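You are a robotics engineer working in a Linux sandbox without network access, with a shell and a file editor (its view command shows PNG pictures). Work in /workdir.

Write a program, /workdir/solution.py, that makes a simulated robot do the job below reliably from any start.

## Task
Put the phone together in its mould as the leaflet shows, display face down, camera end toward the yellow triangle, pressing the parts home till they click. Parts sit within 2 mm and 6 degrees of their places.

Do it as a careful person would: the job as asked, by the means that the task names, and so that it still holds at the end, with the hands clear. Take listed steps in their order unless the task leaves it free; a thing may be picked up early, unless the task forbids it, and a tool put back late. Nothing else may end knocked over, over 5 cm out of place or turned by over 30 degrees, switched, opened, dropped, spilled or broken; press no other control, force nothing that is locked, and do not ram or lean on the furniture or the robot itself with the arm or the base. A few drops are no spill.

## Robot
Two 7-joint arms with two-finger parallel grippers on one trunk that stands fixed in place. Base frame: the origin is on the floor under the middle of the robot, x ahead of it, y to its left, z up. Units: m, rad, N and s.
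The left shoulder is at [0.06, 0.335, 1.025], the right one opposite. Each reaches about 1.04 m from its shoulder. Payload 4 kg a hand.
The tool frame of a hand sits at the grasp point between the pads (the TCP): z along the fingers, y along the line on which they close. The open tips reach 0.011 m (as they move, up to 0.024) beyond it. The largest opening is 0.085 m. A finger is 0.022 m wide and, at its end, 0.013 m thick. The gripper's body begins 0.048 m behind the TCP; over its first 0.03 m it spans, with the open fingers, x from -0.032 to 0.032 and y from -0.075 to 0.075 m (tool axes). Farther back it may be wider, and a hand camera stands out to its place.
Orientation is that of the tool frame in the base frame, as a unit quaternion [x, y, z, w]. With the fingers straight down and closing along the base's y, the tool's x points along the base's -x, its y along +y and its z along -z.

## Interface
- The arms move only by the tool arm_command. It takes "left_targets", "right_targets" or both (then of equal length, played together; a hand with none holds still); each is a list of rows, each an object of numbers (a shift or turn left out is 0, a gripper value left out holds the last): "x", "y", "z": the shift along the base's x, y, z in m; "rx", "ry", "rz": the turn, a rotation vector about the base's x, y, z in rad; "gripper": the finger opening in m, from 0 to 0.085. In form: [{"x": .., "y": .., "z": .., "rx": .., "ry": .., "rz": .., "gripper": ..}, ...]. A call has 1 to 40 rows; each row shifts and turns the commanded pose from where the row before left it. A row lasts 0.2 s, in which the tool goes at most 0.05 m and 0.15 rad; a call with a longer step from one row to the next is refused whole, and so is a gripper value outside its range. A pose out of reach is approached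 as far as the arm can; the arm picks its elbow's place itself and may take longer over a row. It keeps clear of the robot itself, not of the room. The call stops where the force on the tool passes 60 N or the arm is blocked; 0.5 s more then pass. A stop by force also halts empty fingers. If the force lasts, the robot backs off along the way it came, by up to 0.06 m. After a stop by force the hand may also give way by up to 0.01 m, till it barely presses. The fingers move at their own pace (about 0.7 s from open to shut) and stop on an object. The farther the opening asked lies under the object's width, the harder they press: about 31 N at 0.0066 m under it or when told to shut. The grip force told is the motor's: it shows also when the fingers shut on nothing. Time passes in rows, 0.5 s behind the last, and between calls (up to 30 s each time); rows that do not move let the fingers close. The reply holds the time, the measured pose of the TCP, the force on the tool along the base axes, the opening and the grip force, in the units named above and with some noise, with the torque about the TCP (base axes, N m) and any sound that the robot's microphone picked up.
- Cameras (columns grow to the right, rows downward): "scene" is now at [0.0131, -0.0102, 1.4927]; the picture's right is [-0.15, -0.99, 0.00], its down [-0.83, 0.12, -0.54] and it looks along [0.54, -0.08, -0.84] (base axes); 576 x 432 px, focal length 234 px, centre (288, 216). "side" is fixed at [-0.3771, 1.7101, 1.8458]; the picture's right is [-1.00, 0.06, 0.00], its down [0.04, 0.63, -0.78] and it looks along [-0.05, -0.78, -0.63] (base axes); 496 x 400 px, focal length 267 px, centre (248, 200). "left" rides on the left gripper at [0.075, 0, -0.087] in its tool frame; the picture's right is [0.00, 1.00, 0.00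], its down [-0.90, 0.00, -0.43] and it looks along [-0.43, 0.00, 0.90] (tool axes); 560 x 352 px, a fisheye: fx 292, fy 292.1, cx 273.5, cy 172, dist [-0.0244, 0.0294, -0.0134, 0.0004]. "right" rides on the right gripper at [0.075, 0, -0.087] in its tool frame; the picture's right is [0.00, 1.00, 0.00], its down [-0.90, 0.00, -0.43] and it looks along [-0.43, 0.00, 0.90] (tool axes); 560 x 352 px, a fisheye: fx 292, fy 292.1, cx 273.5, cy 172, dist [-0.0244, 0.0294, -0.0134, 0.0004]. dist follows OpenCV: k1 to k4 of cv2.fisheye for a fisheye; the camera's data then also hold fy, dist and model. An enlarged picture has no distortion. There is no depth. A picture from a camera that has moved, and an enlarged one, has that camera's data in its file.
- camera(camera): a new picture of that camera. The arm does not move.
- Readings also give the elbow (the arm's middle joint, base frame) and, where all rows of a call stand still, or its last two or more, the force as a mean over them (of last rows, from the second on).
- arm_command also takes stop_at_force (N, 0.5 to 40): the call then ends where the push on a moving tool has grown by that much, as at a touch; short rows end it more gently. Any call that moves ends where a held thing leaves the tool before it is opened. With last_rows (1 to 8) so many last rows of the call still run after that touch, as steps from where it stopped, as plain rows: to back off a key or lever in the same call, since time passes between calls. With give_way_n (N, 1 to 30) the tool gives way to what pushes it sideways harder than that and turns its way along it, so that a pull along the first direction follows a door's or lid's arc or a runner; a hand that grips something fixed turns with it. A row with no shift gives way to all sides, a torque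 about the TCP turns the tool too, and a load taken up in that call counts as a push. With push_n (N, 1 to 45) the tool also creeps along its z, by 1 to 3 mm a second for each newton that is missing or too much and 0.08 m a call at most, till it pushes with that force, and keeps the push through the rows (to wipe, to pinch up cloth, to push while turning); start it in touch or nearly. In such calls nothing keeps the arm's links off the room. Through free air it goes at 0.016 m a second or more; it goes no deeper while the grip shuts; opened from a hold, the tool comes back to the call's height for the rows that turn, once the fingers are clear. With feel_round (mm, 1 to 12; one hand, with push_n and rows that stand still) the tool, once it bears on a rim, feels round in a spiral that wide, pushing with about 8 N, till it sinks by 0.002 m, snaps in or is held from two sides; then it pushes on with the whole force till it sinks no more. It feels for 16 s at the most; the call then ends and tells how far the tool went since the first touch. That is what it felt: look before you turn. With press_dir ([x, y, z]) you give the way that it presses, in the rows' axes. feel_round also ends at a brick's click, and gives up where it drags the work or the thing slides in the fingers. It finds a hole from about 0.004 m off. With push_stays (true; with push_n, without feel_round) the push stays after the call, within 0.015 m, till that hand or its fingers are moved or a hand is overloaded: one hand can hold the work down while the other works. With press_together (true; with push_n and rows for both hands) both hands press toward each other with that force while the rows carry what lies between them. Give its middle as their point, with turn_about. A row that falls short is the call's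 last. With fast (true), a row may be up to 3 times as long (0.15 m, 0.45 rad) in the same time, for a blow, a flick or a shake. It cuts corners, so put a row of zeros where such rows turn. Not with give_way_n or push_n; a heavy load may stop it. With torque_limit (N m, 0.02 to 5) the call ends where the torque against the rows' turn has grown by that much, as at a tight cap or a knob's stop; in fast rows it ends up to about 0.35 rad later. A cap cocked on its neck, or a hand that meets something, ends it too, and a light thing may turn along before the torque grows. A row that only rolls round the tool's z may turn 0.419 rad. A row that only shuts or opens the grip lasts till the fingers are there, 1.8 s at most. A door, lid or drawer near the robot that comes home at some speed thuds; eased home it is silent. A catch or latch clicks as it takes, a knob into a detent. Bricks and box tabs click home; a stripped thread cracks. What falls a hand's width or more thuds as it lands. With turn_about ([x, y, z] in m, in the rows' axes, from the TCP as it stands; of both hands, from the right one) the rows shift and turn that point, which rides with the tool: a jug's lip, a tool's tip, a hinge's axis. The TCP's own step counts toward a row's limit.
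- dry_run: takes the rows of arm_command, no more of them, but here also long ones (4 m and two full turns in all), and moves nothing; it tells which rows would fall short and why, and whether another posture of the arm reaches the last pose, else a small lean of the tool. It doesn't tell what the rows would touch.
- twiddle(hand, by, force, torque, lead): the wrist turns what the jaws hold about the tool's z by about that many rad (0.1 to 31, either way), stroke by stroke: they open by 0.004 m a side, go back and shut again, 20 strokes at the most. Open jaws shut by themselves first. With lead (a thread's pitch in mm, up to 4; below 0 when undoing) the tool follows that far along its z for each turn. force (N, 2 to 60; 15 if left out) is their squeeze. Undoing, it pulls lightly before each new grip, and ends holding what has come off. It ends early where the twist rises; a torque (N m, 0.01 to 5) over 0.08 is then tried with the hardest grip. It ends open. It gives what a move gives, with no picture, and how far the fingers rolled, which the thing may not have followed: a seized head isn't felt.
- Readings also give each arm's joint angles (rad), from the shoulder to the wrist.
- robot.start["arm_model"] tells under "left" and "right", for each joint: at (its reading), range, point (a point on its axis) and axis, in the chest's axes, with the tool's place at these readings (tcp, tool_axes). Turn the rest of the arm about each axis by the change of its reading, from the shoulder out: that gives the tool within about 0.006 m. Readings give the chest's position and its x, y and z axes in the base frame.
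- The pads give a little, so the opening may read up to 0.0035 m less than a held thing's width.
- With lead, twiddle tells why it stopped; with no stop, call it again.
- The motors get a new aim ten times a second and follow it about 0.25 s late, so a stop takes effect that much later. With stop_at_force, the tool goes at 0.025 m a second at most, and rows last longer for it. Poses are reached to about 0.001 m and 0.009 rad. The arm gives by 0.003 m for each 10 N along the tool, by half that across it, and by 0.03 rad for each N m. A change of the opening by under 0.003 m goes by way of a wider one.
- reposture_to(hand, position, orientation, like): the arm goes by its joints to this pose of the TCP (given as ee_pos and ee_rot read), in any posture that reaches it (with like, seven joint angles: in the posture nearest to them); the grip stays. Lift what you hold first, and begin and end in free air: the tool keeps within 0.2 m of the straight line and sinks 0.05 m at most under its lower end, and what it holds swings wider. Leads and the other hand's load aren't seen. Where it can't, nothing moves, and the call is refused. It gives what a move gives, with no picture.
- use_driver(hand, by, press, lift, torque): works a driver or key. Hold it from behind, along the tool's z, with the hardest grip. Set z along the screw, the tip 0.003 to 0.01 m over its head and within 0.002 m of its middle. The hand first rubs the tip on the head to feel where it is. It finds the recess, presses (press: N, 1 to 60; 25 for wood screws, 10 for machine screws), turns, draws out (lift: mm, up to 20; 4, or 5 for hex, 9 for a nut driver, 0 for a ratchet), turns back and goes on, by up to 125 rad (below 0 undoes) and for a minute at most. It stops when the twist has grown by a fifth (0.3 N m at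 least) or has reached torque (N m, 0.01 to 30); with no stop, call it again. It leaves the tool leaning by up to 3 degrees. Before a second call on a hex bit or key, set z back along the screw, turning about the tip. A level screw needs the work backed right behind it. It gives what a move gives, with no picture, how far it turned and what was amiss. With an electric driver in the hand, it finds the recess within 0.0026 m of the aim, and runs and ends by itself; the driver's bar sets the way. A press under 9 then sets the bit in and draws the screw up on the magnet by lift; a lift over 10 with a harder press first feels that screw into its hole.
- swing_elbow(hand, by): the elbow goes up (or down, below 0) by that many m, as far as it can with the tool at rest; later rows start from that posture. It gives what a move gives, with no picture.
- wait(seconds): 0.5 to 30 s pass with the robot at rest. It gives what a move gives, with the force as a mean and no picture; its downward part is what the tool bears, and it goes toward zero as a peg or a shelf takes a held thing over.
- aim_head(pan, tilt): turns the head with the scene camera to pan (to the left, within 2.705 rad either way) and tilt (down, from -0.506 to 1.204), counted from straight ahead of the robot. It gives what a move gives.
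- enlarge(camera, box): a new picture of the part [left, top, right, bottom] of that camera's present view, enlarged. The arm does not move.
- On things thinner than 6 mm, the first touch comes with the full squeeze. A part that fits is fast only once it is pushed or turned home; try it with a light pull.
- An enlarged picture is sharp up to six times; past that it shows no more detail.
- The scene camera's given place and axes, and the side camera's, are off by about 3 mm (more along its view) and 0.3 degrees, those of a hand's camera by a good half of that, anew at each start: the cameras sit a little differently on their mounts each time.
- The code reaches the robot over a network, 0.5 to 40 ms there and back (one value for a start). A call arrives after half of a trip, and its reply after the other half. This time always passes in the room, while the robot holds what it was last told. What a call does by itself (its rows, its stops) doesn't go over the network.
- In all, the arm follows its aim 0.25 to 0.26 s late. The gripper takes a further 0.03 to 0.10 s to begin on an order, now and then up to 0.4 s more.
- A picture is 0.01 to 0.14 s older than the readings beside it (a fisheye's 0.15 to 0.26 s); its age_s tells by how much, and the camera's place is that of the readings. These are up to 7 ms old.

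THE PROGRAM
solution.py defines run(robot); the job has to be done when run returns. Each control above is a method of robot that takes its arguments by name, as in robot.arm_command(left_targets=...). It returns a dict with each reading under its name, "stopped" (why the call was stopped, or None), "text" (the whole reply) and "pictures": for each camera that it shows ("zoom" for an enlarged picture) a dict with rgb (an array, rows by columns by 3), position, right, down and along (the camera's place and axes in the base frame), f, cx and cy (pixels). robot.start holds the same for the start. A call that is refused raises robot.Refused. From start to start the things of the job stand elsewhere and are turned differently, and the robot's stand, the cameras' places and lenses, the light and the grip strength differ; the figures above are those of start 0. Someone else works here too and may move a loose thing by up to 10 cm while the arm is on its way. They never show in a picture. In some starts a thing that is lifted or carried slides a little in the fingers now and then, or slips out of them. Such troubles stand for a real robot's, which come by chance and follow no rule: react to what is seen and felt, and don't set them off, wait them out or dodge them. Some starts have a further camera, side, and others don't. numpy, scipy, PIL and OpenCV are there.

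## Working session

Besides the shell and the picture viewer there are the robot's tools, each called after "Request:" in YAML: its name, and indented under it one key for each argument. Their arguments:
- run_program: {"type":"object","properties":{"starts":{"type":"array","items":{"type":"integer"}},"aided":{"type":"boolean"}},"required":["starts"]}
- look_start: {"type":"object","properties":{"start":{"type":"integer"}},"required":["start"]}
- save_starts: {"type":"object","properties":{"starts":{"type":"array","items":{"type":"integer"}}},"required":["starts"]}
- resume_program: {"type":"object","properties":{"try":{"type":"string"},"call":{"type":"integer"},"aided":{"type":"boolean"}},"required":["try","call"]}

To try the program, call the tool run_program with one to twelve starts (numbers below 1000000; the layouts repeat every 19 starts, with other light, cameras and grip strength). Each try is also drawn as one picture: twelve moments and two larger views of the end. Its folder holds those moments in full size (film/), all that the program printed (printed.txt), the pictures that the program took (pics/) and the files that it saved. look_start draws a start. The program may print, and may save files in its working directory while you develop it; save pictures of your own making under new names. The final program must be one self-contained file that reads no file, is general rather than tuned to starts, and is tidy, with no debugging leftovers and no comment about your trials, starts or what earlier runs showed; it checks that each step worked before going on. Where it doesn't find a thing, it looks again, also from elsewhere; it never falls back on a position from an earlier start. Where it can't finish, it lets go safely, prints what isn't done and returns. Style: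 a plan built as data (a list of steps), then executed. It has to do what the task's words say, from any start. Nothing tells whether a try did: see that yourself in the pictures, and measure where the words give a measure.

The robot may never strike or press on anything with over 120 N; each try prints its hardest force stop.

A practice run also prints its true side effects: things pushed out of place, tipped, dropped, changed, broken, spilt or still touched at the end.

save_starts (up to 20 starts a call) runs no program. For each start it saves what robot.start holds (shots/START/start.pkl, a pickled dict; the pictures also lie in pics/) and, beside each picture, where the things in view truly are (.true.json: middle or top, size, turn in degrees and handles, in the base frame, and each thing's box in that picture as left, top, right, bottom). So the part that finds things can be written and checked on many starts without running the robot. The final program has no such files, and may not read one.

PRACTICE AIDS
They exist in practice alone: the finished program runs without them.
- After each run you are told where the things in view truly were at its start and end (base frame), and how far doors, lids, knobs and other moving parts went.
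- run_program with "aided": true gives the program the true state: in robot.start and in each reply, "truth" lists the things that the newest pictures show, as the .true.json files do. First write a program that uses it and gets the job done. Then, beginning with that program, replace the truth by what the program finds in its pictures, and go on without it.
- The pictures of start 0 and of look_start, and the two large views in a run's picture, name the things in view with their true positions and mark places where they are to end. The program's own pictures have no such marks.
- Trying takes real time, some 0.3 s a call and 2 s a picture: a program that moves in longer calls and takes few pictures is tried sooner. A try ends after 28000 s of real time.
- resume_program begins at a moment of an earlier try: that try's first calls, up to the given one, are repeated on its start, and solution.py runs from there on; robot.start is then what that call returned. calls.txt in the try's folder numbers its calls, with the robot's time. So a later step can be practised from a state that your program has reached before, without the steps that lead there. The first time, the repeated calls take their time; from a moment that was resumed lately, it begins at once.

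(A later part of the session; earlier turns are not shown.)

```bash
cd /workdir && cat build.sh && wc -l src/* && ls tmp | head -80 && ls runs
```

```text
#!/bin/bash
# build.sh final | build.sh dev [first last resume_dir]
cd /workdir
cat src/a_models.py src/b_vision.py src/c_arm.py src/d_job.py > solution.py
if [ "$1" = dev ]; then
  printf '\nFIRST, LAST, RESUME = %s, %s, "%s"\n' "${2:-0}" "${3:-99}" "${4:+/workdir/runs/$4}" >> solution.py
  cat src/dev.py >> solution.py
fi
python3 -c "import ast;ast.parse(open('solution.py').read())" && wc -l solution.py
  176 src/a_models.py
  251 src/b_vision.py
  177 src/c_arm.py
  365 src/d_job.py
  110 src/dev.py
 1079 total
ba.py
chk.py
e2.py
e3.py
e4.py
e5.py
leaf.png
leaf0.png
leaf1.png
lv.py
m.png
m2.png
mont.py
og.py
ortho.py
ov.py
ov.txt
ov0.png
ov12.png
ov18.png
ov6.png
overview.py
src_v1
t1.py
t2.py
t3.py
t4.py
t5.py
t6.py
tv.py
002_start1
003_start0
004_start0
005_start0
006_start0
007_start0
008_start0
009_start0
010_start0
011_start0
012_start0
013_start0
014_start0
015_start0
016_start0
017_start0
018_start0
019_start0
020_start0
021_start0
022_start0
023_start0
```

```bash
cd /workdir && cat src/a_models.py
```

```text
"""Assemble the phone in its mould, following the leaflet.

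Lengths are millimetres and poses are 4 x 4 matrices; metres appear only in the calls to the robot.
A part's own frame has its origin in the middle of its underside and y toward the phone's camera end.
The mould's frame has its origin on the middle of the red bed and y toward the yellow triangle.
"""
import itertools
from collections import namedtuple

import cv2
import numpy as np
from scipy.optimize import least_squares
from scipy.spatial.transform import Rotation

# ------------------------------------------------------------------ poses


def pose(x=0.0, y=0.0, z=0.0, yaw=0.0):
    c, s = np.cos(yaw), np.sin(yaw)
    return np.array([[c, -s, 0, x], [s, c, 0, y], [0, 0, 1, z], [0, 0, 0, 1.0]])


def rigid(shift=(0, 0, 0), turn=(0, 0, 0)):
    result = pose(*shift)
    result[:3, :3] = cv2.Rodrigues(np.array(turn, float))[0]
    return result


def inverse(frame):
    return np.linalg.inv(frame)


def carry(frame, points):
    return np.asarray(points, float) @ frame[:3, :3].T + frame[:3, 3]


def yaw_of(frame):
    return np.arctan2(frame[1, 0], frame[0, 0])


def turn_of(frame):
    return Rotation.from_matrix(frame[:3, :3]).as_rotvec()


def tilt_of(frame):
    return np.arccos(np.clip(frame[2, 2], -1, 1))


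def wrap(angle, period=2 * np.pi):
    return (angle + period / 2) % period - period / 2


def levelled(frame):
    return pose(*frame[:3, 3], yaw_of(frame))


# ------------------------------------------------------------------ what the things look like

METAL, STEEL, FLOOR, RIM = (170, 170, 165), (140, 142, 142), (98, 100, 104), (70, 72, 76)
BLACK, CHARCOAL, GLASS, WHITE = (36, 36, 37), (78, 82, 88), (34, 38, 62), (205, 210, 215)
ORANGE, COPPER, GOLD, YELLOW = (205, 132, 38), (175, 112, 58), (170, 138, 52), (225, 190, 38)
RED, BED, BLUE, NAVY = (170, 52, 48), (165, 62, 58), (40, 78, 150), (36, 72, 125)
GREEN, TEAL, SHADE, PRINT = (42, 102, 70), (48, 106, 106), (16, 32, 40), (140, 145, 165)
MAT, WOOD = (92, 132, 162), (185, 146, 100)

Prism = namedtuple("Prism", "outline low high colour sharp")


def outline(x0, x1, y0, y1, radius=0.0):
    corners = [(x1 - radius, y1 - radius), (x0 + radius, y1 - radius),
               (x0 + radius, y0 + radius), (x1 - radius, y0 + radius)]
    arc = np.linspace(0, np.pi / 2, 7 if radius else 1)
    return np.array([(x + radius * np.cos(a + k * np.pi / 2), y + radius * np.sin(a + k * np.pi / 2))
                     for k, (x, y) in enumerate(corners) for a in arc])


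def box(x0, x1, y0, y1, low, high, colour, radius=0.0, sharp=True):
    """A block with rounded corners; sharp is false for a blur of print that has no edge to measure."""
    return [Prism(outline(x0, x1, y0, y1, radius), low, high, colour, sharp)]


def slab(width, length, high, colour, radius=0.0):
    return box(-width / 2, width / 2, -length / 2, length / 2, 0, high, colour, radius)


def disc(x, y, radius, low, high, colour):
    arc = np.linspace(0, 2 * np.pi, 24, endpoint=False)
    return [Prism(np.column_stack([x + radius * np.cos(arc), y + radius * np.sin(arc)]), low, high, colour, True)]


def fence(x, y, width, length, wall, low, high, colour, radius):
    outer, inner = (outline(x - width / 2 + d, x + width / 2 - d, y - length / 2 + d, y + length / 2 - d, radius - d)
                    for d in (0, wall))
    return [Prism(np.array([outer[k - 1], outer[k], inner[k], inner[k - 1]]), low, high, colour, True)
            for k in range(len(outer))]


def camera_module(side, high, colour, barrel, lens):
    return (slab(side, side, high, colour) + disc(0, 0, barrel, high, high + 0.9, BLACK)
            + disc(0, 0, lens, high + 0.9, high + 1, GLASS))


def moved(shape, x, y, z):
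    return [p._replace(outline=p.outline + (x, y), low=p.low + z, high=p.high + z) for p in shape]


def ribs(*lines):
    return [p for line in lines for p in box(*line, 1, 2.4, BLACK)]


def screws(radius, low, high, *places):
    return [p for x, y in places for p in disc(x, y, radius, low, high, METAL)]


def guides():
    return [p for sx, sy in itertools.product((-1, 1), repeat=2) for x, y in (((31, 37.5), (48.5, 64.5)),
                                                                             ((14.5, 37.5), (65, 71.5)))
            for p in box(*sorted(np.multiply(x, sx)), *sorted(np.multiply(y, sy)), -10, 5, STEEL, sharp=False)]


SHAPES = {
    "mould": box(-49.5, 49.5, -85, 93, -18, -10, METAL, sharp=False) + guides()
    + box(-20, 20, -62, 62, -10, -0.9, STEEL, sharp=False) + box(-19.9, 19.9, -62, 62, -0.9, 0, BED)
    + [Prism(np.array([(-12, 74.1), (12, 74.1), (0, 91.1)]), -10, 5, YELLOW, True)],
    "display": slab(60, 128, 1.8, BLACK, 8) + box(-29.5, 29.5, -63.5, 63.5, 1.8, 2, METAL, 7.5)
    + box(-19, -9, -14, 48.3, 2, 2.05, BLACK) + box(-18, -10, 16, 28.5, 2.05, 2.1, WHITE)
    + box(-19, -9, -22, -14, 2, 2.1, ORANGE) + box(-22, 12.4, 48.3, 61.3, 2, 2.1, ORANGE)
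    + box(-5.7, 10.3, 50, 55.5, 2.1, 2.15, TEAL),
    "middle frame": slab(60, 128, 0.99, RIM, 8) + box(-27.5, 27.5, -61.5, 61.5, 0.99, 1, FLOOR, 5.5)
    + box(-17, 17, -30, 15, 1, 1.05, COPPER) + fence(0, 0, 57.4, 125.4, 1.2, 1, 3, BLACK, 6.7)
    + ribs((-27.5, 27.5, 49.5, 50.5), (-27.5, 27.5, 23, 24), (-27.5, 27.5, -38.8, -37.8),
           (-9, -8, 50.5, 61.5), (8, 9, 50.5, 61.5), (20, 21, 50.5, 61.5),
           (-23.5, -22.5, -37.8, 23), (22.5, 23.5, -37.8, 23), (17.1, 27.5, -50.2, -49.2),
           (-22.7, -21.7, -61.5, -38.8), (-2.7, -1.7, -61.5, -38.8), (16.1, 17.1, -61.5, -38.8))
    + screws(1.1, 1, 1.3, (-24, 54), (-18, 56), (-25, -46), (21.5, -55)),
    "earpiece": slab(15, 10, 4, METAL) + box(-5.5, 5.5, -2.5, 2.5, 4, 4.15, RED, 2),
    "selfie camera": camera_module(10, 3.5, ORANGE, 3.8, 2),
    "main board": slab(54, 24.6, 0.8, GREEN) + box(4.1, 26.1, -4.4, 11.3, 0.8, 2.3, METAL)
    + fence(-18.8, 2.2, 15.2, 15.2, 0.7, 0.8, 1.9, METAL, 1) + fence(-4.9, 2.2, 12.2, 12.2, 0.7, 0.8, 1.9, METAL, 1)
    + box(4.4, 15.4, -10.9, -6.9, 0.8, 1.7, BLACK),
    "board cover": slab(23, 16.4, 2.4, BLACK, 1.3) + box(-10.6, 0, -7.3, 7.3, 2.4, 2.6, METAL)
    + screws(1.1, 2.4, 2.8, (8.5, -5.2), (8.5, 5.2)),
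    "wide camera": camera_module(9.8, 3, BLUE, 3.75, 1.9),
    "main camera": camera_module(12.8, 3.5, METAL, 4.9, 2.6),
    "vibration motor": disc(0, 0, 4.6, 0, 3.9, GOLD) + disc(0, 0, 3, 3.9, 4.2, BLACK),
    "charging board": slab(16.8, 21.5, 0.8, NAVY) + box(-2.9, 8.1, 5.3, 9.3, 0.8, 1.8, BLACK)
    + box(-4.4, 4.4, -10.9, -3.8, 0.8, 3.6, METAL, 0.8),
    "loudspeaker": slab(18, 21.4, 4.5, BLACK) + box(-7, 7, -0.9, 9, 4.5, 4.7, METAL)
    + box(-6, 6, -10.75, -7.5, 4.5, 4.6, CHARCOAL),
    "port cover": box(-8.2, -5.2, -6.5, 6.5, 0, 3.2, METAL) + box(5.2, 8.2, -6.5, 6.5, 0, 3.2, METAL)
    + box(-8.2, 8.2, -6.5, 6.5, 3.2, 4.1, METAL, 1),
    "battery": box(-22, 22, -30, 24.5, 0, 4.4, WHITE) + box(-22, 22, 24.5, 30, 0, 4.5, ORANGE)
    + box(-16, 16, 13, 18, 4.4, 4.45, PRINT, sharp=False) + box(-10.5, 10.5, -24, -15.5, 4.4, 4.45, STEEL, sharp=False),
    "link cable": box(-5.2, 5.2, -37.4, -33.4, 0, 2.9, METAL) + box(-5.2, 5.2, 33.4, 37.4, 0, 2.9, METAL)
    + box(-5.5, 5.5, -37.5, 22.3, 2.9, 3.4, BLACK) + box(-5.5, 5.5, 22.3, 37.6, 2.9, 3.4, ORANGE),
    "back": slab(60, 128, 6.9, TEAL, 8) + box(-25.6, 1.3, 32, 45.8, 6.9, 6.95, SHADE),
    "lens cover": slab(31, 18, 2.4, BLACK, 4.5) + disc(-6.4, 0, 6, 2.4, 2.7, METAL) + disc(-6.4, 0, 5, 2.7, 2.8, GLASS)
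    + disc(7.4, 0, 4, 2.4, 2.7, METAL) + disc(7.4, 0, 3, 2.7, 2.8, GLASS),
}


def bounds(shape):
    """The eight corners of the box round a shape."""
    points = np.vstack([p.outline for p in shape])
    (x0, y0), (x1, y1) = points.min(0), points.max(0)
    return np.array(list(itertools.product((x0, x1), (y0, y1), (min(p.low for p in shape), max(p.high for p in shape)))))


def radius_of(shape):
    return np.hypot(*bounds(shape)[:, :2].T).max()


def height_of(shape):
    return max(p.high for p in shape)
```

```bash
cd /workdir && cat src/b_vision.py
```

```text
# ------------------------------------------------------------------ seeing

Fit = namedtuple("Fit", "pose support")
Edges = namedtuple("Edges", "points tangents contrast")
TONES = np.array([[1 / 3, 1 / 3, 1 / 3], [0.9, 0, -0.9], [-0.6, 1.2, -0.6]], np.float32)


def tones(rgb):
    """Brightness and two hues on a log scale, where a change of light only adds a constant."""
    return np.log(np.asarray(rgb, np.float32) + 25) @ TONES.T


def fill(canvas, pixels, value):
    corners = np.round(np.clip(pixels, -1e5, 1e5) * 16).astype(np.int32)
    cv2.fillConvexPoly(canvas, cv2.convexHull(corners), value, cv2.LINE_8, 4)


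def at_height(points, z):
    return np.column_stack([points, np.full(len(points), z)])


def paint(shape, project, size):
    """Draw a shape seen from above, layer by layer. Gives a picture of face numbers and the faces' tones."""
    faces = np.zeros(size, np.int32)
    levels = sorted({z for p in shape for z in (p.low, p.high)})
    for low, high in zip(levels, levels[1:]):
        layer = [(k, p, project(at_height(p.outline, high))) for k, p in enumerate(shape) if p.low <= low < p.high]
        for k, p, top in layer:
            fill(faces, np.vstack([project(at_height(p.outline, low)), top]), 2 * k + 1)
        for k, p, top in layer:
            if p.high == high:
                fill(faces, top, 2 * k + 2)
    colours = [(0, 0, 0)] + [np.multiply(p.colour, shading) for p in shape for shading in (0.6, 1)]
    return faces, tones(colours)


class View:
    """An enlarged picture with the pose of its camera, and the pixels that the fingers hide."""

    def __init__(self, picture, camera, tool=None):
        self.image = tones(picture["rgb"])
        self.f, self.centre = picture["f"], np.array([picture["cx"], picture["cy"]])
        self.camera, self.tool = camera, tool
        self.hidden = np.zeros(self.image.shape[:2], np.uint8)
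        self.cache = {}

    def pixels(self, seen):
        return self.f * seen[..., :2] / np.maximum(seen[..., 2:], 1) + self.centre

    def project(self, points, frame=np.eye(4)):
        return self.pixels(carry(inverse(self.camera) @ frame, points))

    def scale(self, frame):
        """Pixels to the millimetre at a frame's origin."""
        return self.f / max(carry(inverse(self.camera), frame[:3, 3])[2], 1)

    def hide(self, points, frame):
        fill(self.hidden, self.project(points, frame), 1)

    def read(self, layer, pixels, blend=cv2.INTER_LINEAR, outside=0):
        grid = pixels.reshape(len(pixels), -1, 2).astype(np.float32)
        values = cv2.remap(layer, grid, None, blend, borderMode=cv2.BORDER_CONSTANT, borderValue=(outside,) * 4)
        return values.reshape(pixels.shape[:-1] + layer.shape[2:])

    def shows(self, pixels):
        return self.read(self.hidden, pixels, cv2.INTER_NEAREST, outside=1) == 0

    def steps(self, pixels, normals, contrast, blur):
        """How strong an edge of the expected direction and contrast is at these pixels (last axis: edge)."""
        blur = round(max(float(blur), 1.0), 1)
        if blur not in self.cache:
            soft = cv2.GaussianBlur(self.image, (0, 0), blur) * (blur * 2.5 / 8)
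            self.cache[blur] = [cv2.Sobel(soft, cv2.CV_32F, *order) for order in ((1, 0), (0, 1))]
        du, dv = (self.read(layer, pixels) for layer in self.cache[blur])
        nu, nv = normals[:, :1].astype(np.float32), normals[:, 1:].astype(np.float32)
        across, along = du * nu + dv * nv, dv * nu - du * nv
        signed = np.einsum("...k,...k->...", across, contrast.astype(np.float32))
        strength = np.where(contrast.any(1), signed, 0.6 * np.linalg.norm(across, axis=-1))
        return strength - 0.4 * np.linalg.norm(along, axis=-1)


def edge_pixels(view, edges, seen):
    """Where edges fall in a picture when their shape stands at `seen` in the camera's frame, and their normals."""
    pixels = view.pixels(carry(seen, edges.points))
    run = view.pixels(carry(seen, edges.points + 0.1 * edges.tangents)) - pixels
    run /= np.maximum(np.linalg.norm(run, axis=1, keepdims=True), 1e-9)
    return pixels, run[:, ::-1] * (-1, 1)


def visible_edges(view, shape, frame, around=()):
    """Sample the edges of a shape that the view should show. `around` hides some and backs others."""
    spacing = np.clip(radius_of(shape) / 30, 0.45, 1.6)
    scene = list(shape) + list(around)
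    faces, colours = paint(scene, lambda points: view.project(points, frame), view.hidden.shape)
    samples = []
    for k, prism in enumerate(shape):
        sides = np.roll(prism.outline, -1, 0) - prism.outline
        lengths = np.hypot(*sides.T)
        ends, count = np.cumsum(lengths), max(int(lengths.sum() / spacing), 8) * prism.sharp
        for run in (np.arange(count) + 0.5) * ends[-1] / max(count, 1):
            n = np.searchsorted(ends, run)
            point = prism.outline[n] + sides[n] * (1 + (run - ends[n]) / lengths[n])
            samples += [(*point, z, *sides[n] / lengths[n], 0, k, z == prism.high) for z in (prism.low, prism.high)]
    samples = np.array(samples)
    edges, owner, top = Edges(samples[:, :3], samples[:, 3:6], None), samples[:, 6], samples[:, 7] > 0
    pixels, normals = edge_pixels(view, edges, inverse(view.camera) @ frame)
    inner, outer = (view.read(faces.astype(np.float32), pixels + side * normals, cv2.INTER_NEAREST).astype(int)
                    for side in (-2, 2))
    owned = np.where(top, inner == 2 * owner + 2, (inner == 2 * owner + 1) | (inner == 2 * owner + 2))
    eye = carry(inverse(frame), view.camera[:3, 3]) - edges.points
    facing = np.cross(eye, edges.tangents)[:, 2] > 0
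    step = colours[outer] - colours[inner]
    size = np.linalg.norm(step, axis=1)
    keep = (owned & (top | facing) & ((outer == 0) | (size > 0.25)) & (top | (outer != inner))
            & view.shows(pixels - 4 * normals) & view.shows(pixels + 4 * normals))
    contrast = step / np.maximum(size, 1e-6)[:, None] * (outer > 0)[:, None]
    return Edges(edges.points[keep], edges.tangents[keep], contrast[keep])


def shaken(frame, vector, radius):
    """Move a frame in its own axes; turns are given as the travel at that radius."""
    return frame @ rigid(vector[:3], np.divide(vector[3:], radius))


def sweep(view, shape, frame, spans, around=()):
    """Try all poses within `spans` (three shifts, three turns) of a frame for the one whose edges show best."""
    edges = visible_edges(view, shape, frame, around)
    if len(edges.points) < 12:
        return frame
    edges = Edges(*(column[::1 + len(column) // 220] for column in edges))
    grids = [np.linspace(-span, span, 1 + 2 * int(np.ceil(span / step))) for span, step in zip(spans, [0.4] * 3 + [0.7] * 3)]
    shifts = np.array(list(itertools.product(*grids[:3])))
    radius, blur, to_camera = radius_of(shape), 0.3 * view.scale(frame), inverse(view.camera)
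    offsets = shifts @ (to_camera @ frame)[:3, :3].T
    best = (-np.inf, frame)
    for turn in itertools.product(*grids[3:]):
        seen = to_camera @ shaken(frame, (0, 0, 0, *turn), radius)
        pixels = view.pixels(carry(seen, edges.points) + offsets[:, None])
        steps = view.steps(pixels, edge_pixels(view, edges, seen)[1], edges.contrast, blur)
        scores = np.tanh(steps / 0.3).clip(-0.3).mean(1) - 0.004 * (np.linalg.norm(shifts, axis=1) + np.linalg.norm(turn))
        if scores.max() > best[0]:
            best = (scores.max(), shaken(frame, (*shifts[scores.argmax()], *turn), radius))
    return best[1]


def match_edges(view, edges, seen, reach):
    """For each edge sample, the pixel of the best edge within reach, its normal and how far to trust it."""
    scale = view.f / seen[2, 3]
    pixels, normals = edge_pixels(view, edges, seen)
    span = max(reach * scale, 2.0)
    ladder = np.linspace(-span, span, 21)
    steps = view.steps(pixels + ladder[:, None, None] * normals, normals, edges.contrast, 0.12 * scale)
    middle = steps[1:-1]
    peaks = np.where((middle >= steps[:-2]) & (middle > steps[2:]), middle, 0)
    rung = (np.tanh(peaks / 0.6) * (1 - 0.5 * (ladder[1:-1, None] / span) ** 2)).argmax(0)
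    column = np.arange(len(pixels))
    before, peak, after = (steps[rung + k, column] for k in range(3))
    fraction = np.clip(0.5 * (before - after) / np.minimum(before - 2 * peak + after, -1e-6), -0.5, 0.5)
    offset = ladder[rung + 1] + fraction * (ladder[1] - ladder[0])
    trust = np.clip((peaks[rung, column] - 0.04) / 0.2, 0, 1) * np.where(edges.contrast.any(1), 1, 0.6)
    return pixels + offset[:, None] * normals, normals / scale, trust


def align(views, edges, seen_at, slack, reaches=(1.0, 0.7, 0.5, 0.4)):
    """Find the numbers for which seen_at(numbers), a shape's pose in each camera, lays its edges on the pictures'.

    `slack` is how far each number is expected to lie from zero. Gives them and the share of edges that agree.
    """
    numbers, slack = np.zeros(len(slack)), np.maximum(slack, 1e-4)
    if sum(len(e.points) for e in edges) < 12:
        return numbers, 0.0
    pairs = [k for k, e in enumerate(edges) if len(e.points)]
    for reach in reaches:
        seen = seen_at(numbers)
        matches = [match_edges(views[k], edges[k], seen[k], reach) for k in pairs]
        trust = np.concatenate([match[2] for match in matches])

        def misses(values):
            frames = seen_at(values)
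            return np.concatenate([((views[k].pixels(carry(frames[k], edges[k].points)) - found) * normals).sum(1)
                                   for k, (found, normals, _) in zip(pairs, matches)])

        now = misses(numbers)
        slopes = np.column_stack([(misses(numbers + nudge) - now) / 1e-3 for nudge in 1e-3 * np.eye(len(numbers))])
        change = np.zeros(len(numbers))
        for _ in range(5):
            weights = trust / (1 + ((now + slopes @ change) / (0.35 * reach)) ** 2) / 0.35 ** 2
            change = np.linalg.solve(slopes.T * weights @ slopes + np.diag(slack ** -2.0),
                                     -slopes.T @ (weights * now) - numbers / slack ** 2)
        numbers = numbers + change
    agree = (np.abs(misses(numbers)) < 0.3) & (trust > 0.15)
    return numbers, agree.mean()


def refine(views, shape, frame, slack, around=()):
    """Fit a shape's pose to one view or more, starting within a millimetre of it."""
    radius = radius_of(shape)
    edges = [visible_edges(view, shape, frame, around) for view in views]
    to_cameras = [inverse(view.camera) for view in views]
    numbers, support = align(views, edges, lambda v: [c @ shaken(frame, v, radius) for c in to_cameras], slack)
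    return Fit(shaken(frame, numbers, radius), support)


def candidates(view, shape, centre, span, yaws, ground=MAT, count=1):
    """Search a level square round `centre` for a shape on a plain ground. Gives (score, pose), best first."""
    radius, top = radius_of(shape), height_of(shape)
    pitch = max(np.sqrt(radius) / 4.5, 1 / view.scale(pose(*centre)))
    rim = int(round(np.clip(radius / 3, 3, 6) / pitch))
    half = int(np.ceil((radius + top) / pitch)) + rim + 1
    ticks = np.arange(-int(span / pitch) - half, int(span / pitch) + half + 1) * pitch
    plane = np.stack(np.broadcast_arrays(ticks[None] + centre[0], ticks[:, None] + centre[1], centre[2] + top), -1)
    pixels = view.project(plane)
    soft = cv2.GaussianBlur(view.image, (0, 0), 0.5 * pitch * view.scale(pose(*centre)))
    emphasis = np.array([0.7, 1, 1], np.float32)
    shown = view.shows(pixels)
    image = np.where(shown[..., None], view.read(soft, pixels), tones(ground)) * emphasis
    power = (image ** 2).sum(-1)
    sight = np.add(centre, (0, 0, top)) - view.camera[:3, 3]
    best = np.full((len(ticks) - 2 * half,) * 2, -np.inf)
    best_yaw = np.zeros(best.shape)
    for yaw in yaws:
        def project(points):
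            turned = carry(pose(yaw=yaw), points)
            return (turned[:, :2] + (top - turned[:, 2:]) * sight[:2] / sight[2]) * (2 / pitch) + 2 * half + 0.5

        faces, colours = paint(shape, project, (4 * half + 2,) * 2)
        colours[0] = tones(ground)
        template = cv2.GaussianBlur(cv2.resize(colours[faces], None, fx=0.5, fy=0.5, interpolation=cv2.INTER_AREA),
                                    (0, 0), 0.6) * emphasis
        mask = cv2.dilate((faces[::2, ::2] > 0).astype(np.float32), cv2.getStructuringElement(cv2.MORPH_ELLIPSE, (2 * rim + 1,) * 2))
        mask /= mask.sum()
        template -= np.tensordot(mask, template, 2)
        variance = (mask * (template ** 2).sum(-1)).sum()
        means = [cv2.matchTemplate(np.ascontiguousarray(image[..., k]), mask, cv2.TM_CCORR) for k in range(3)]
        spread = cv2.matchTemplate(power, mask, cv2.TM_CCORR) - sum(mean ** 2 for mean in means)
        score = 2 * cv2.matchTemplate(image, template * mask[..., None], cv2.TM_CCORR) / (variance + spread.clip(0))
        best_yaw[score > best] = yaw
        best = np.maximum(best, score)
    found = []
    for _ in range(count):
        row, column = np.unravel_index(best.argmax(), best.shape)
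        found.append((float(best[row, column]), pose(*plane[row + half, column + half, :2], centre[2], best_yaw[row, column])))
        cv2.circle(best, (int(column), int(row)), int(radius / pitch), -np.inf, -1)
    return found


def yaw_range(shape, middle, span):
    step = min(2.2 / radius_of(shape), np.radians(12))
    return middle + np.linspace(-span, span, 1 + 2 * int(np.ceil(span / step)))
```

```bash
cd /workdir && cat src/c_arm.py
```

```text
# ------------------------------------------------------------------ the hands

DOWNWARD = np.array([[0, -1, 0, 0], [-1, 0, 0, 0], [0, 0, -1, 0], [0, 0, 0, 1.0]])
MOUNT = pose(75, 0, -87.3) @ rigid(turn=(0, -0.4447, 0)) @ pose(yaw=np.pi / 2)
POSTURE = np.array([0.3, 0.56, -0.8, 1.48, 0.4, 1.3, 2.5])
PAD_WIDTH, PAD_DEPTH = 22, 8


class Trouble(Exception):
    """A step did not work and may be tried again."""


def tip_reach(opening):
    """How far the fingertips stand beyond the tool's origin."""
    return np.sqrt(56.2 ** 2 - (opening / 2 - 6) ** 2) - 31.8


def upright(frame, opening):
    """The tool's pose for which the fingertips, closing along a frame's x, stand on its origin."""
    return frame @ pose(z=tip_reach(opening)) @ DOWNWARD


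def raised(frame, height):
    return pose(z=height) @ frame


def camera_pose(picture):
    frame = pose(*np.multiply(picture["position"], 1000))
    frame[:3, :3] = Rotation.from_matrix(np.column_stack([picture[k] for k in ("right", "down", "along")])).as_matrix()
    return frame


def as_row(shift=(0, 0, 0), turn=(0, 0, 0), opening=None):
    row = dict(zip(("x", "y", "z", "rx", "ry", "rz"), map(float, (*np.divide(shift, 1000), *turn))))
    return row if opening is None else {**row, "gripper": float(np.clip(opening, 0, 85)) / 1000}


class Hand:
    """One arm with its gripper and camera."""

    def __init__(self, robot, name):
        self.robot, self.name, self.side = robot, name, 1 if name == "left" else -1
        self.readings, self.lens = robot.start, robot.start["pictures"][name]
        self.mount, self.clicks = MOUNT, 0

    def reading(self, key):
        return np.array(self.readings[f"{self.name}_{key}"], float)

    @property
    def tool(self):
        frame = pose(*self.reading("ee_pos") * 1000)
        frame[:3, :3] = Rotation.from_quat(self.reading("ee_rot")).as_matrix()
        return frame

    @property
    def opening(self):
        return float(self.reading("grip_width")) * 1000

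    @property
    def push(self):
        return self.reading("ft_force")[2]

    @property
    def tips(self):
        return carry(self.tool, (0, 0, tip_reach(self.opening)))

    def heading(self, tool):
        """A tool's turn about the vertical, counted within the range of this wrist."""
        middle = self.side * np.radians(95)
        return middle + wrap(np.arctan2(-tool[0, 1], tool[1, 1]) - middle)

    def send(self, rows, **options):
        """Play rows. Gives whether they ran to their end."""
        self.readings = self.robot.arm_command(**{self.name + "_targets": rows}, **options)
        heard = [line for line in self.readings["text"].splitlines() if line.startswith("heard")]
        self.clicks += any(sound in line for line in heard for sound in ("snap", "click"))
        stopped = self.readings["stopped"]
        if stopped and "left the tool" in stopped:
            raise Trouble("it slipped out of the fingers")
        return not stopped

    def rest(self):
        self.readings = self.robot.wait(seconds=0.5)

    def grip(self, opening):
        self.send([as_row(opening=opening)])

    def rows_to(self, target, stride, opening=None):
        tool = self.tool
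        shift, swing = target[:3, 3] - tool[:3, 3], self.heading(target) - self.heading(tool)
        lean = turn_of(target @ inverse(pose(yaw=swing) @ tool))
        count = int(min(40, np.ceil(max(np.linalg.norm(shift) / stride, (abs(swing) + np.linalg.norm(lean)) / 0.14, 1))))
        return [as_row(shift / count, carry(pose(yaw=swing * (k + 0.5) / count - swing), lean / count) + (0, 0, swing / count),
                       opening) for k in range(count)]

    def move(self, target, opening=None, stride=45):
        if abs(self.heading(target) - self.heading(self.tool)) > 4:
            self.move(self.tool @ pose(yaw=np.sign(self.heading(self.tool) - self.heading(target)) * 2))
        if not self.send(self.rows_to(target, stride, opening)):
            raise Trouble("the arm was stopped on its way")

    def feel(self, target, stride, force=4):
        """Move slowly till the target or a touch. Gives whether it got there."""
        return self.send(self.rows_to(target, stride), stop_at_force=force)

    def travel(self, target, level, opening=None, stride=45):
        """Rise till the tips are at `level`, cross over and come down on the target."""
        if self.tips[2] < level - 3:
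            self.move(raised(self.tool, level - self.tips[2]), stride=10)
        short = max(level - carry(target, (0, 0, tip_reach(0)))[2], 0)
        self.move(raised(target, short), opening, stride)
        if np.linalg.norm(self.tool[:3, 3] - raised(target, short)[:3, 3]) > 12:
            raise Trouble("the arm does not reach there")
        if short > 3:
            self.feel(target, 4)

    def miss(self, target):
        """The shift and the turn that would bring the fingertips to a target."""
        point = (0, 0, tip_reach(self.opening))
        return carry(target, point) - carry(self.tool, point), turn_of(target @ inverse(self.tool))

    def settle(self, target, within, twist):
        """The arm ignores tiny steps, so hop and come down anew till it lands on the target.

        Gives how far above the target something held it up, or 0.
        """
        for attempt in range(30):
            shift, turn = self.miss(target)
            ease, gain, blocked = 1 + attempt / 20, max(1 / (attempt + 1.3), 0.25), self.push > 2.5
            lined_up = np.abs(shift[:2]).max() < within * ease and abs(turn[2]) < twist * ease
            if lined_up and (blocked or abs(shift[2]) < 0.35 * ease):
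                break
            rock = 0.012 * self.tool[:3, 0]
            self.send([as_row((*gain * shift[:2], 1.6 + (0.4 if blocked else gain * shift[2])), gain * turn + rock),
                       as_row((0, 0, -1.6), -rock), as_row()])
        return max(-shift[2], 0) * blocked

    def bear(self, force, depth, step):
        """Push straight down, holding the line, till that force, a click or that depth."""
        line, clicks = self.tool, self.clicks
        while self.push < force and self.clicks == clicks and self.miss(line)[0][2] < depth:
            shift, turn = self.miss(line)
            self.send([as_row((*0.6 * shift[:2], -step), 0.3 * turn), as_row(), as_row()])

    def rub(self, path, force):
        """Drag the fingertips through level offsets from where they are, under a light push."""
        self.send([as_row((*leg, 0)) for leg in np.diff(np.vstack([(0, 0), path]), axis=0)] + [as_row()] * 2, push_n=force)

    def look(self, points):
        """An enlarged picture that takes in these points."""
        self.rest()
        tool = self.tool
        seen = carry(inverse(tool @ self.mount), points)
        off = np.hypot(seen[:, 0], seen[:, 1])[:, None] + 1e-9
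        pixels = self.lens["f"] * np.arctan2(off, seen[:, 2:]) * seen[:, :2] / off + (self.lens["cx"], self.lens["cy"])
        size = np.array(self.lens["rgb"].shape[1::-1])
        half = int(np.clip(np.ptp(pixels, axis=0).max() / 2 + 4, 47, size.min() / 2 - 1))
        middle = np.clip((pixels.min(0) + pixels.max(0)) / 2, half, size - half).astype(int)
        reply = self.robot.enlarge(camera=self.name, box=[int(v) for v in (*(middle - half), *(middle + half))])
        view = View(reply["pictures"]["zoom"], tool @ self.mount, tool)
        for sign, (half_width, near, far, back) in itertools.product((-1, 1), ((11, 0, 8, 0), (12, 0, 18, 8), (20, 14, 60, 16))):
            view.hide(list(itertools.product((-half_width, half_width), sign * (self.opening / 2 + np.array([near, far])),
                                             tip_reach(self.opening) - np.array([back, back + 42]))), tool)
        return view

    def park(self):
        self.travel(upright(pose(410, 410 * self.side, 980, -np.pi / 2), 0), min(self.tips[2] + 80, 980))

    def unwind(self):
        """Take the posture from which the wrist can turn toward the middle."""
        if self.reading("joint angles")[6] < 0:
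            self.move(raised(self.tool, 80))
            self.readings = self.robot.reposture_to(
                hand=self.name, position=(self.tool[:3, 3] / 1000).tolist(), orientation=[0, 1, 0, 0],
                like=(POSTURE * (self.side, 1, 1, 1, 1, 1, 1)).tolist())
```

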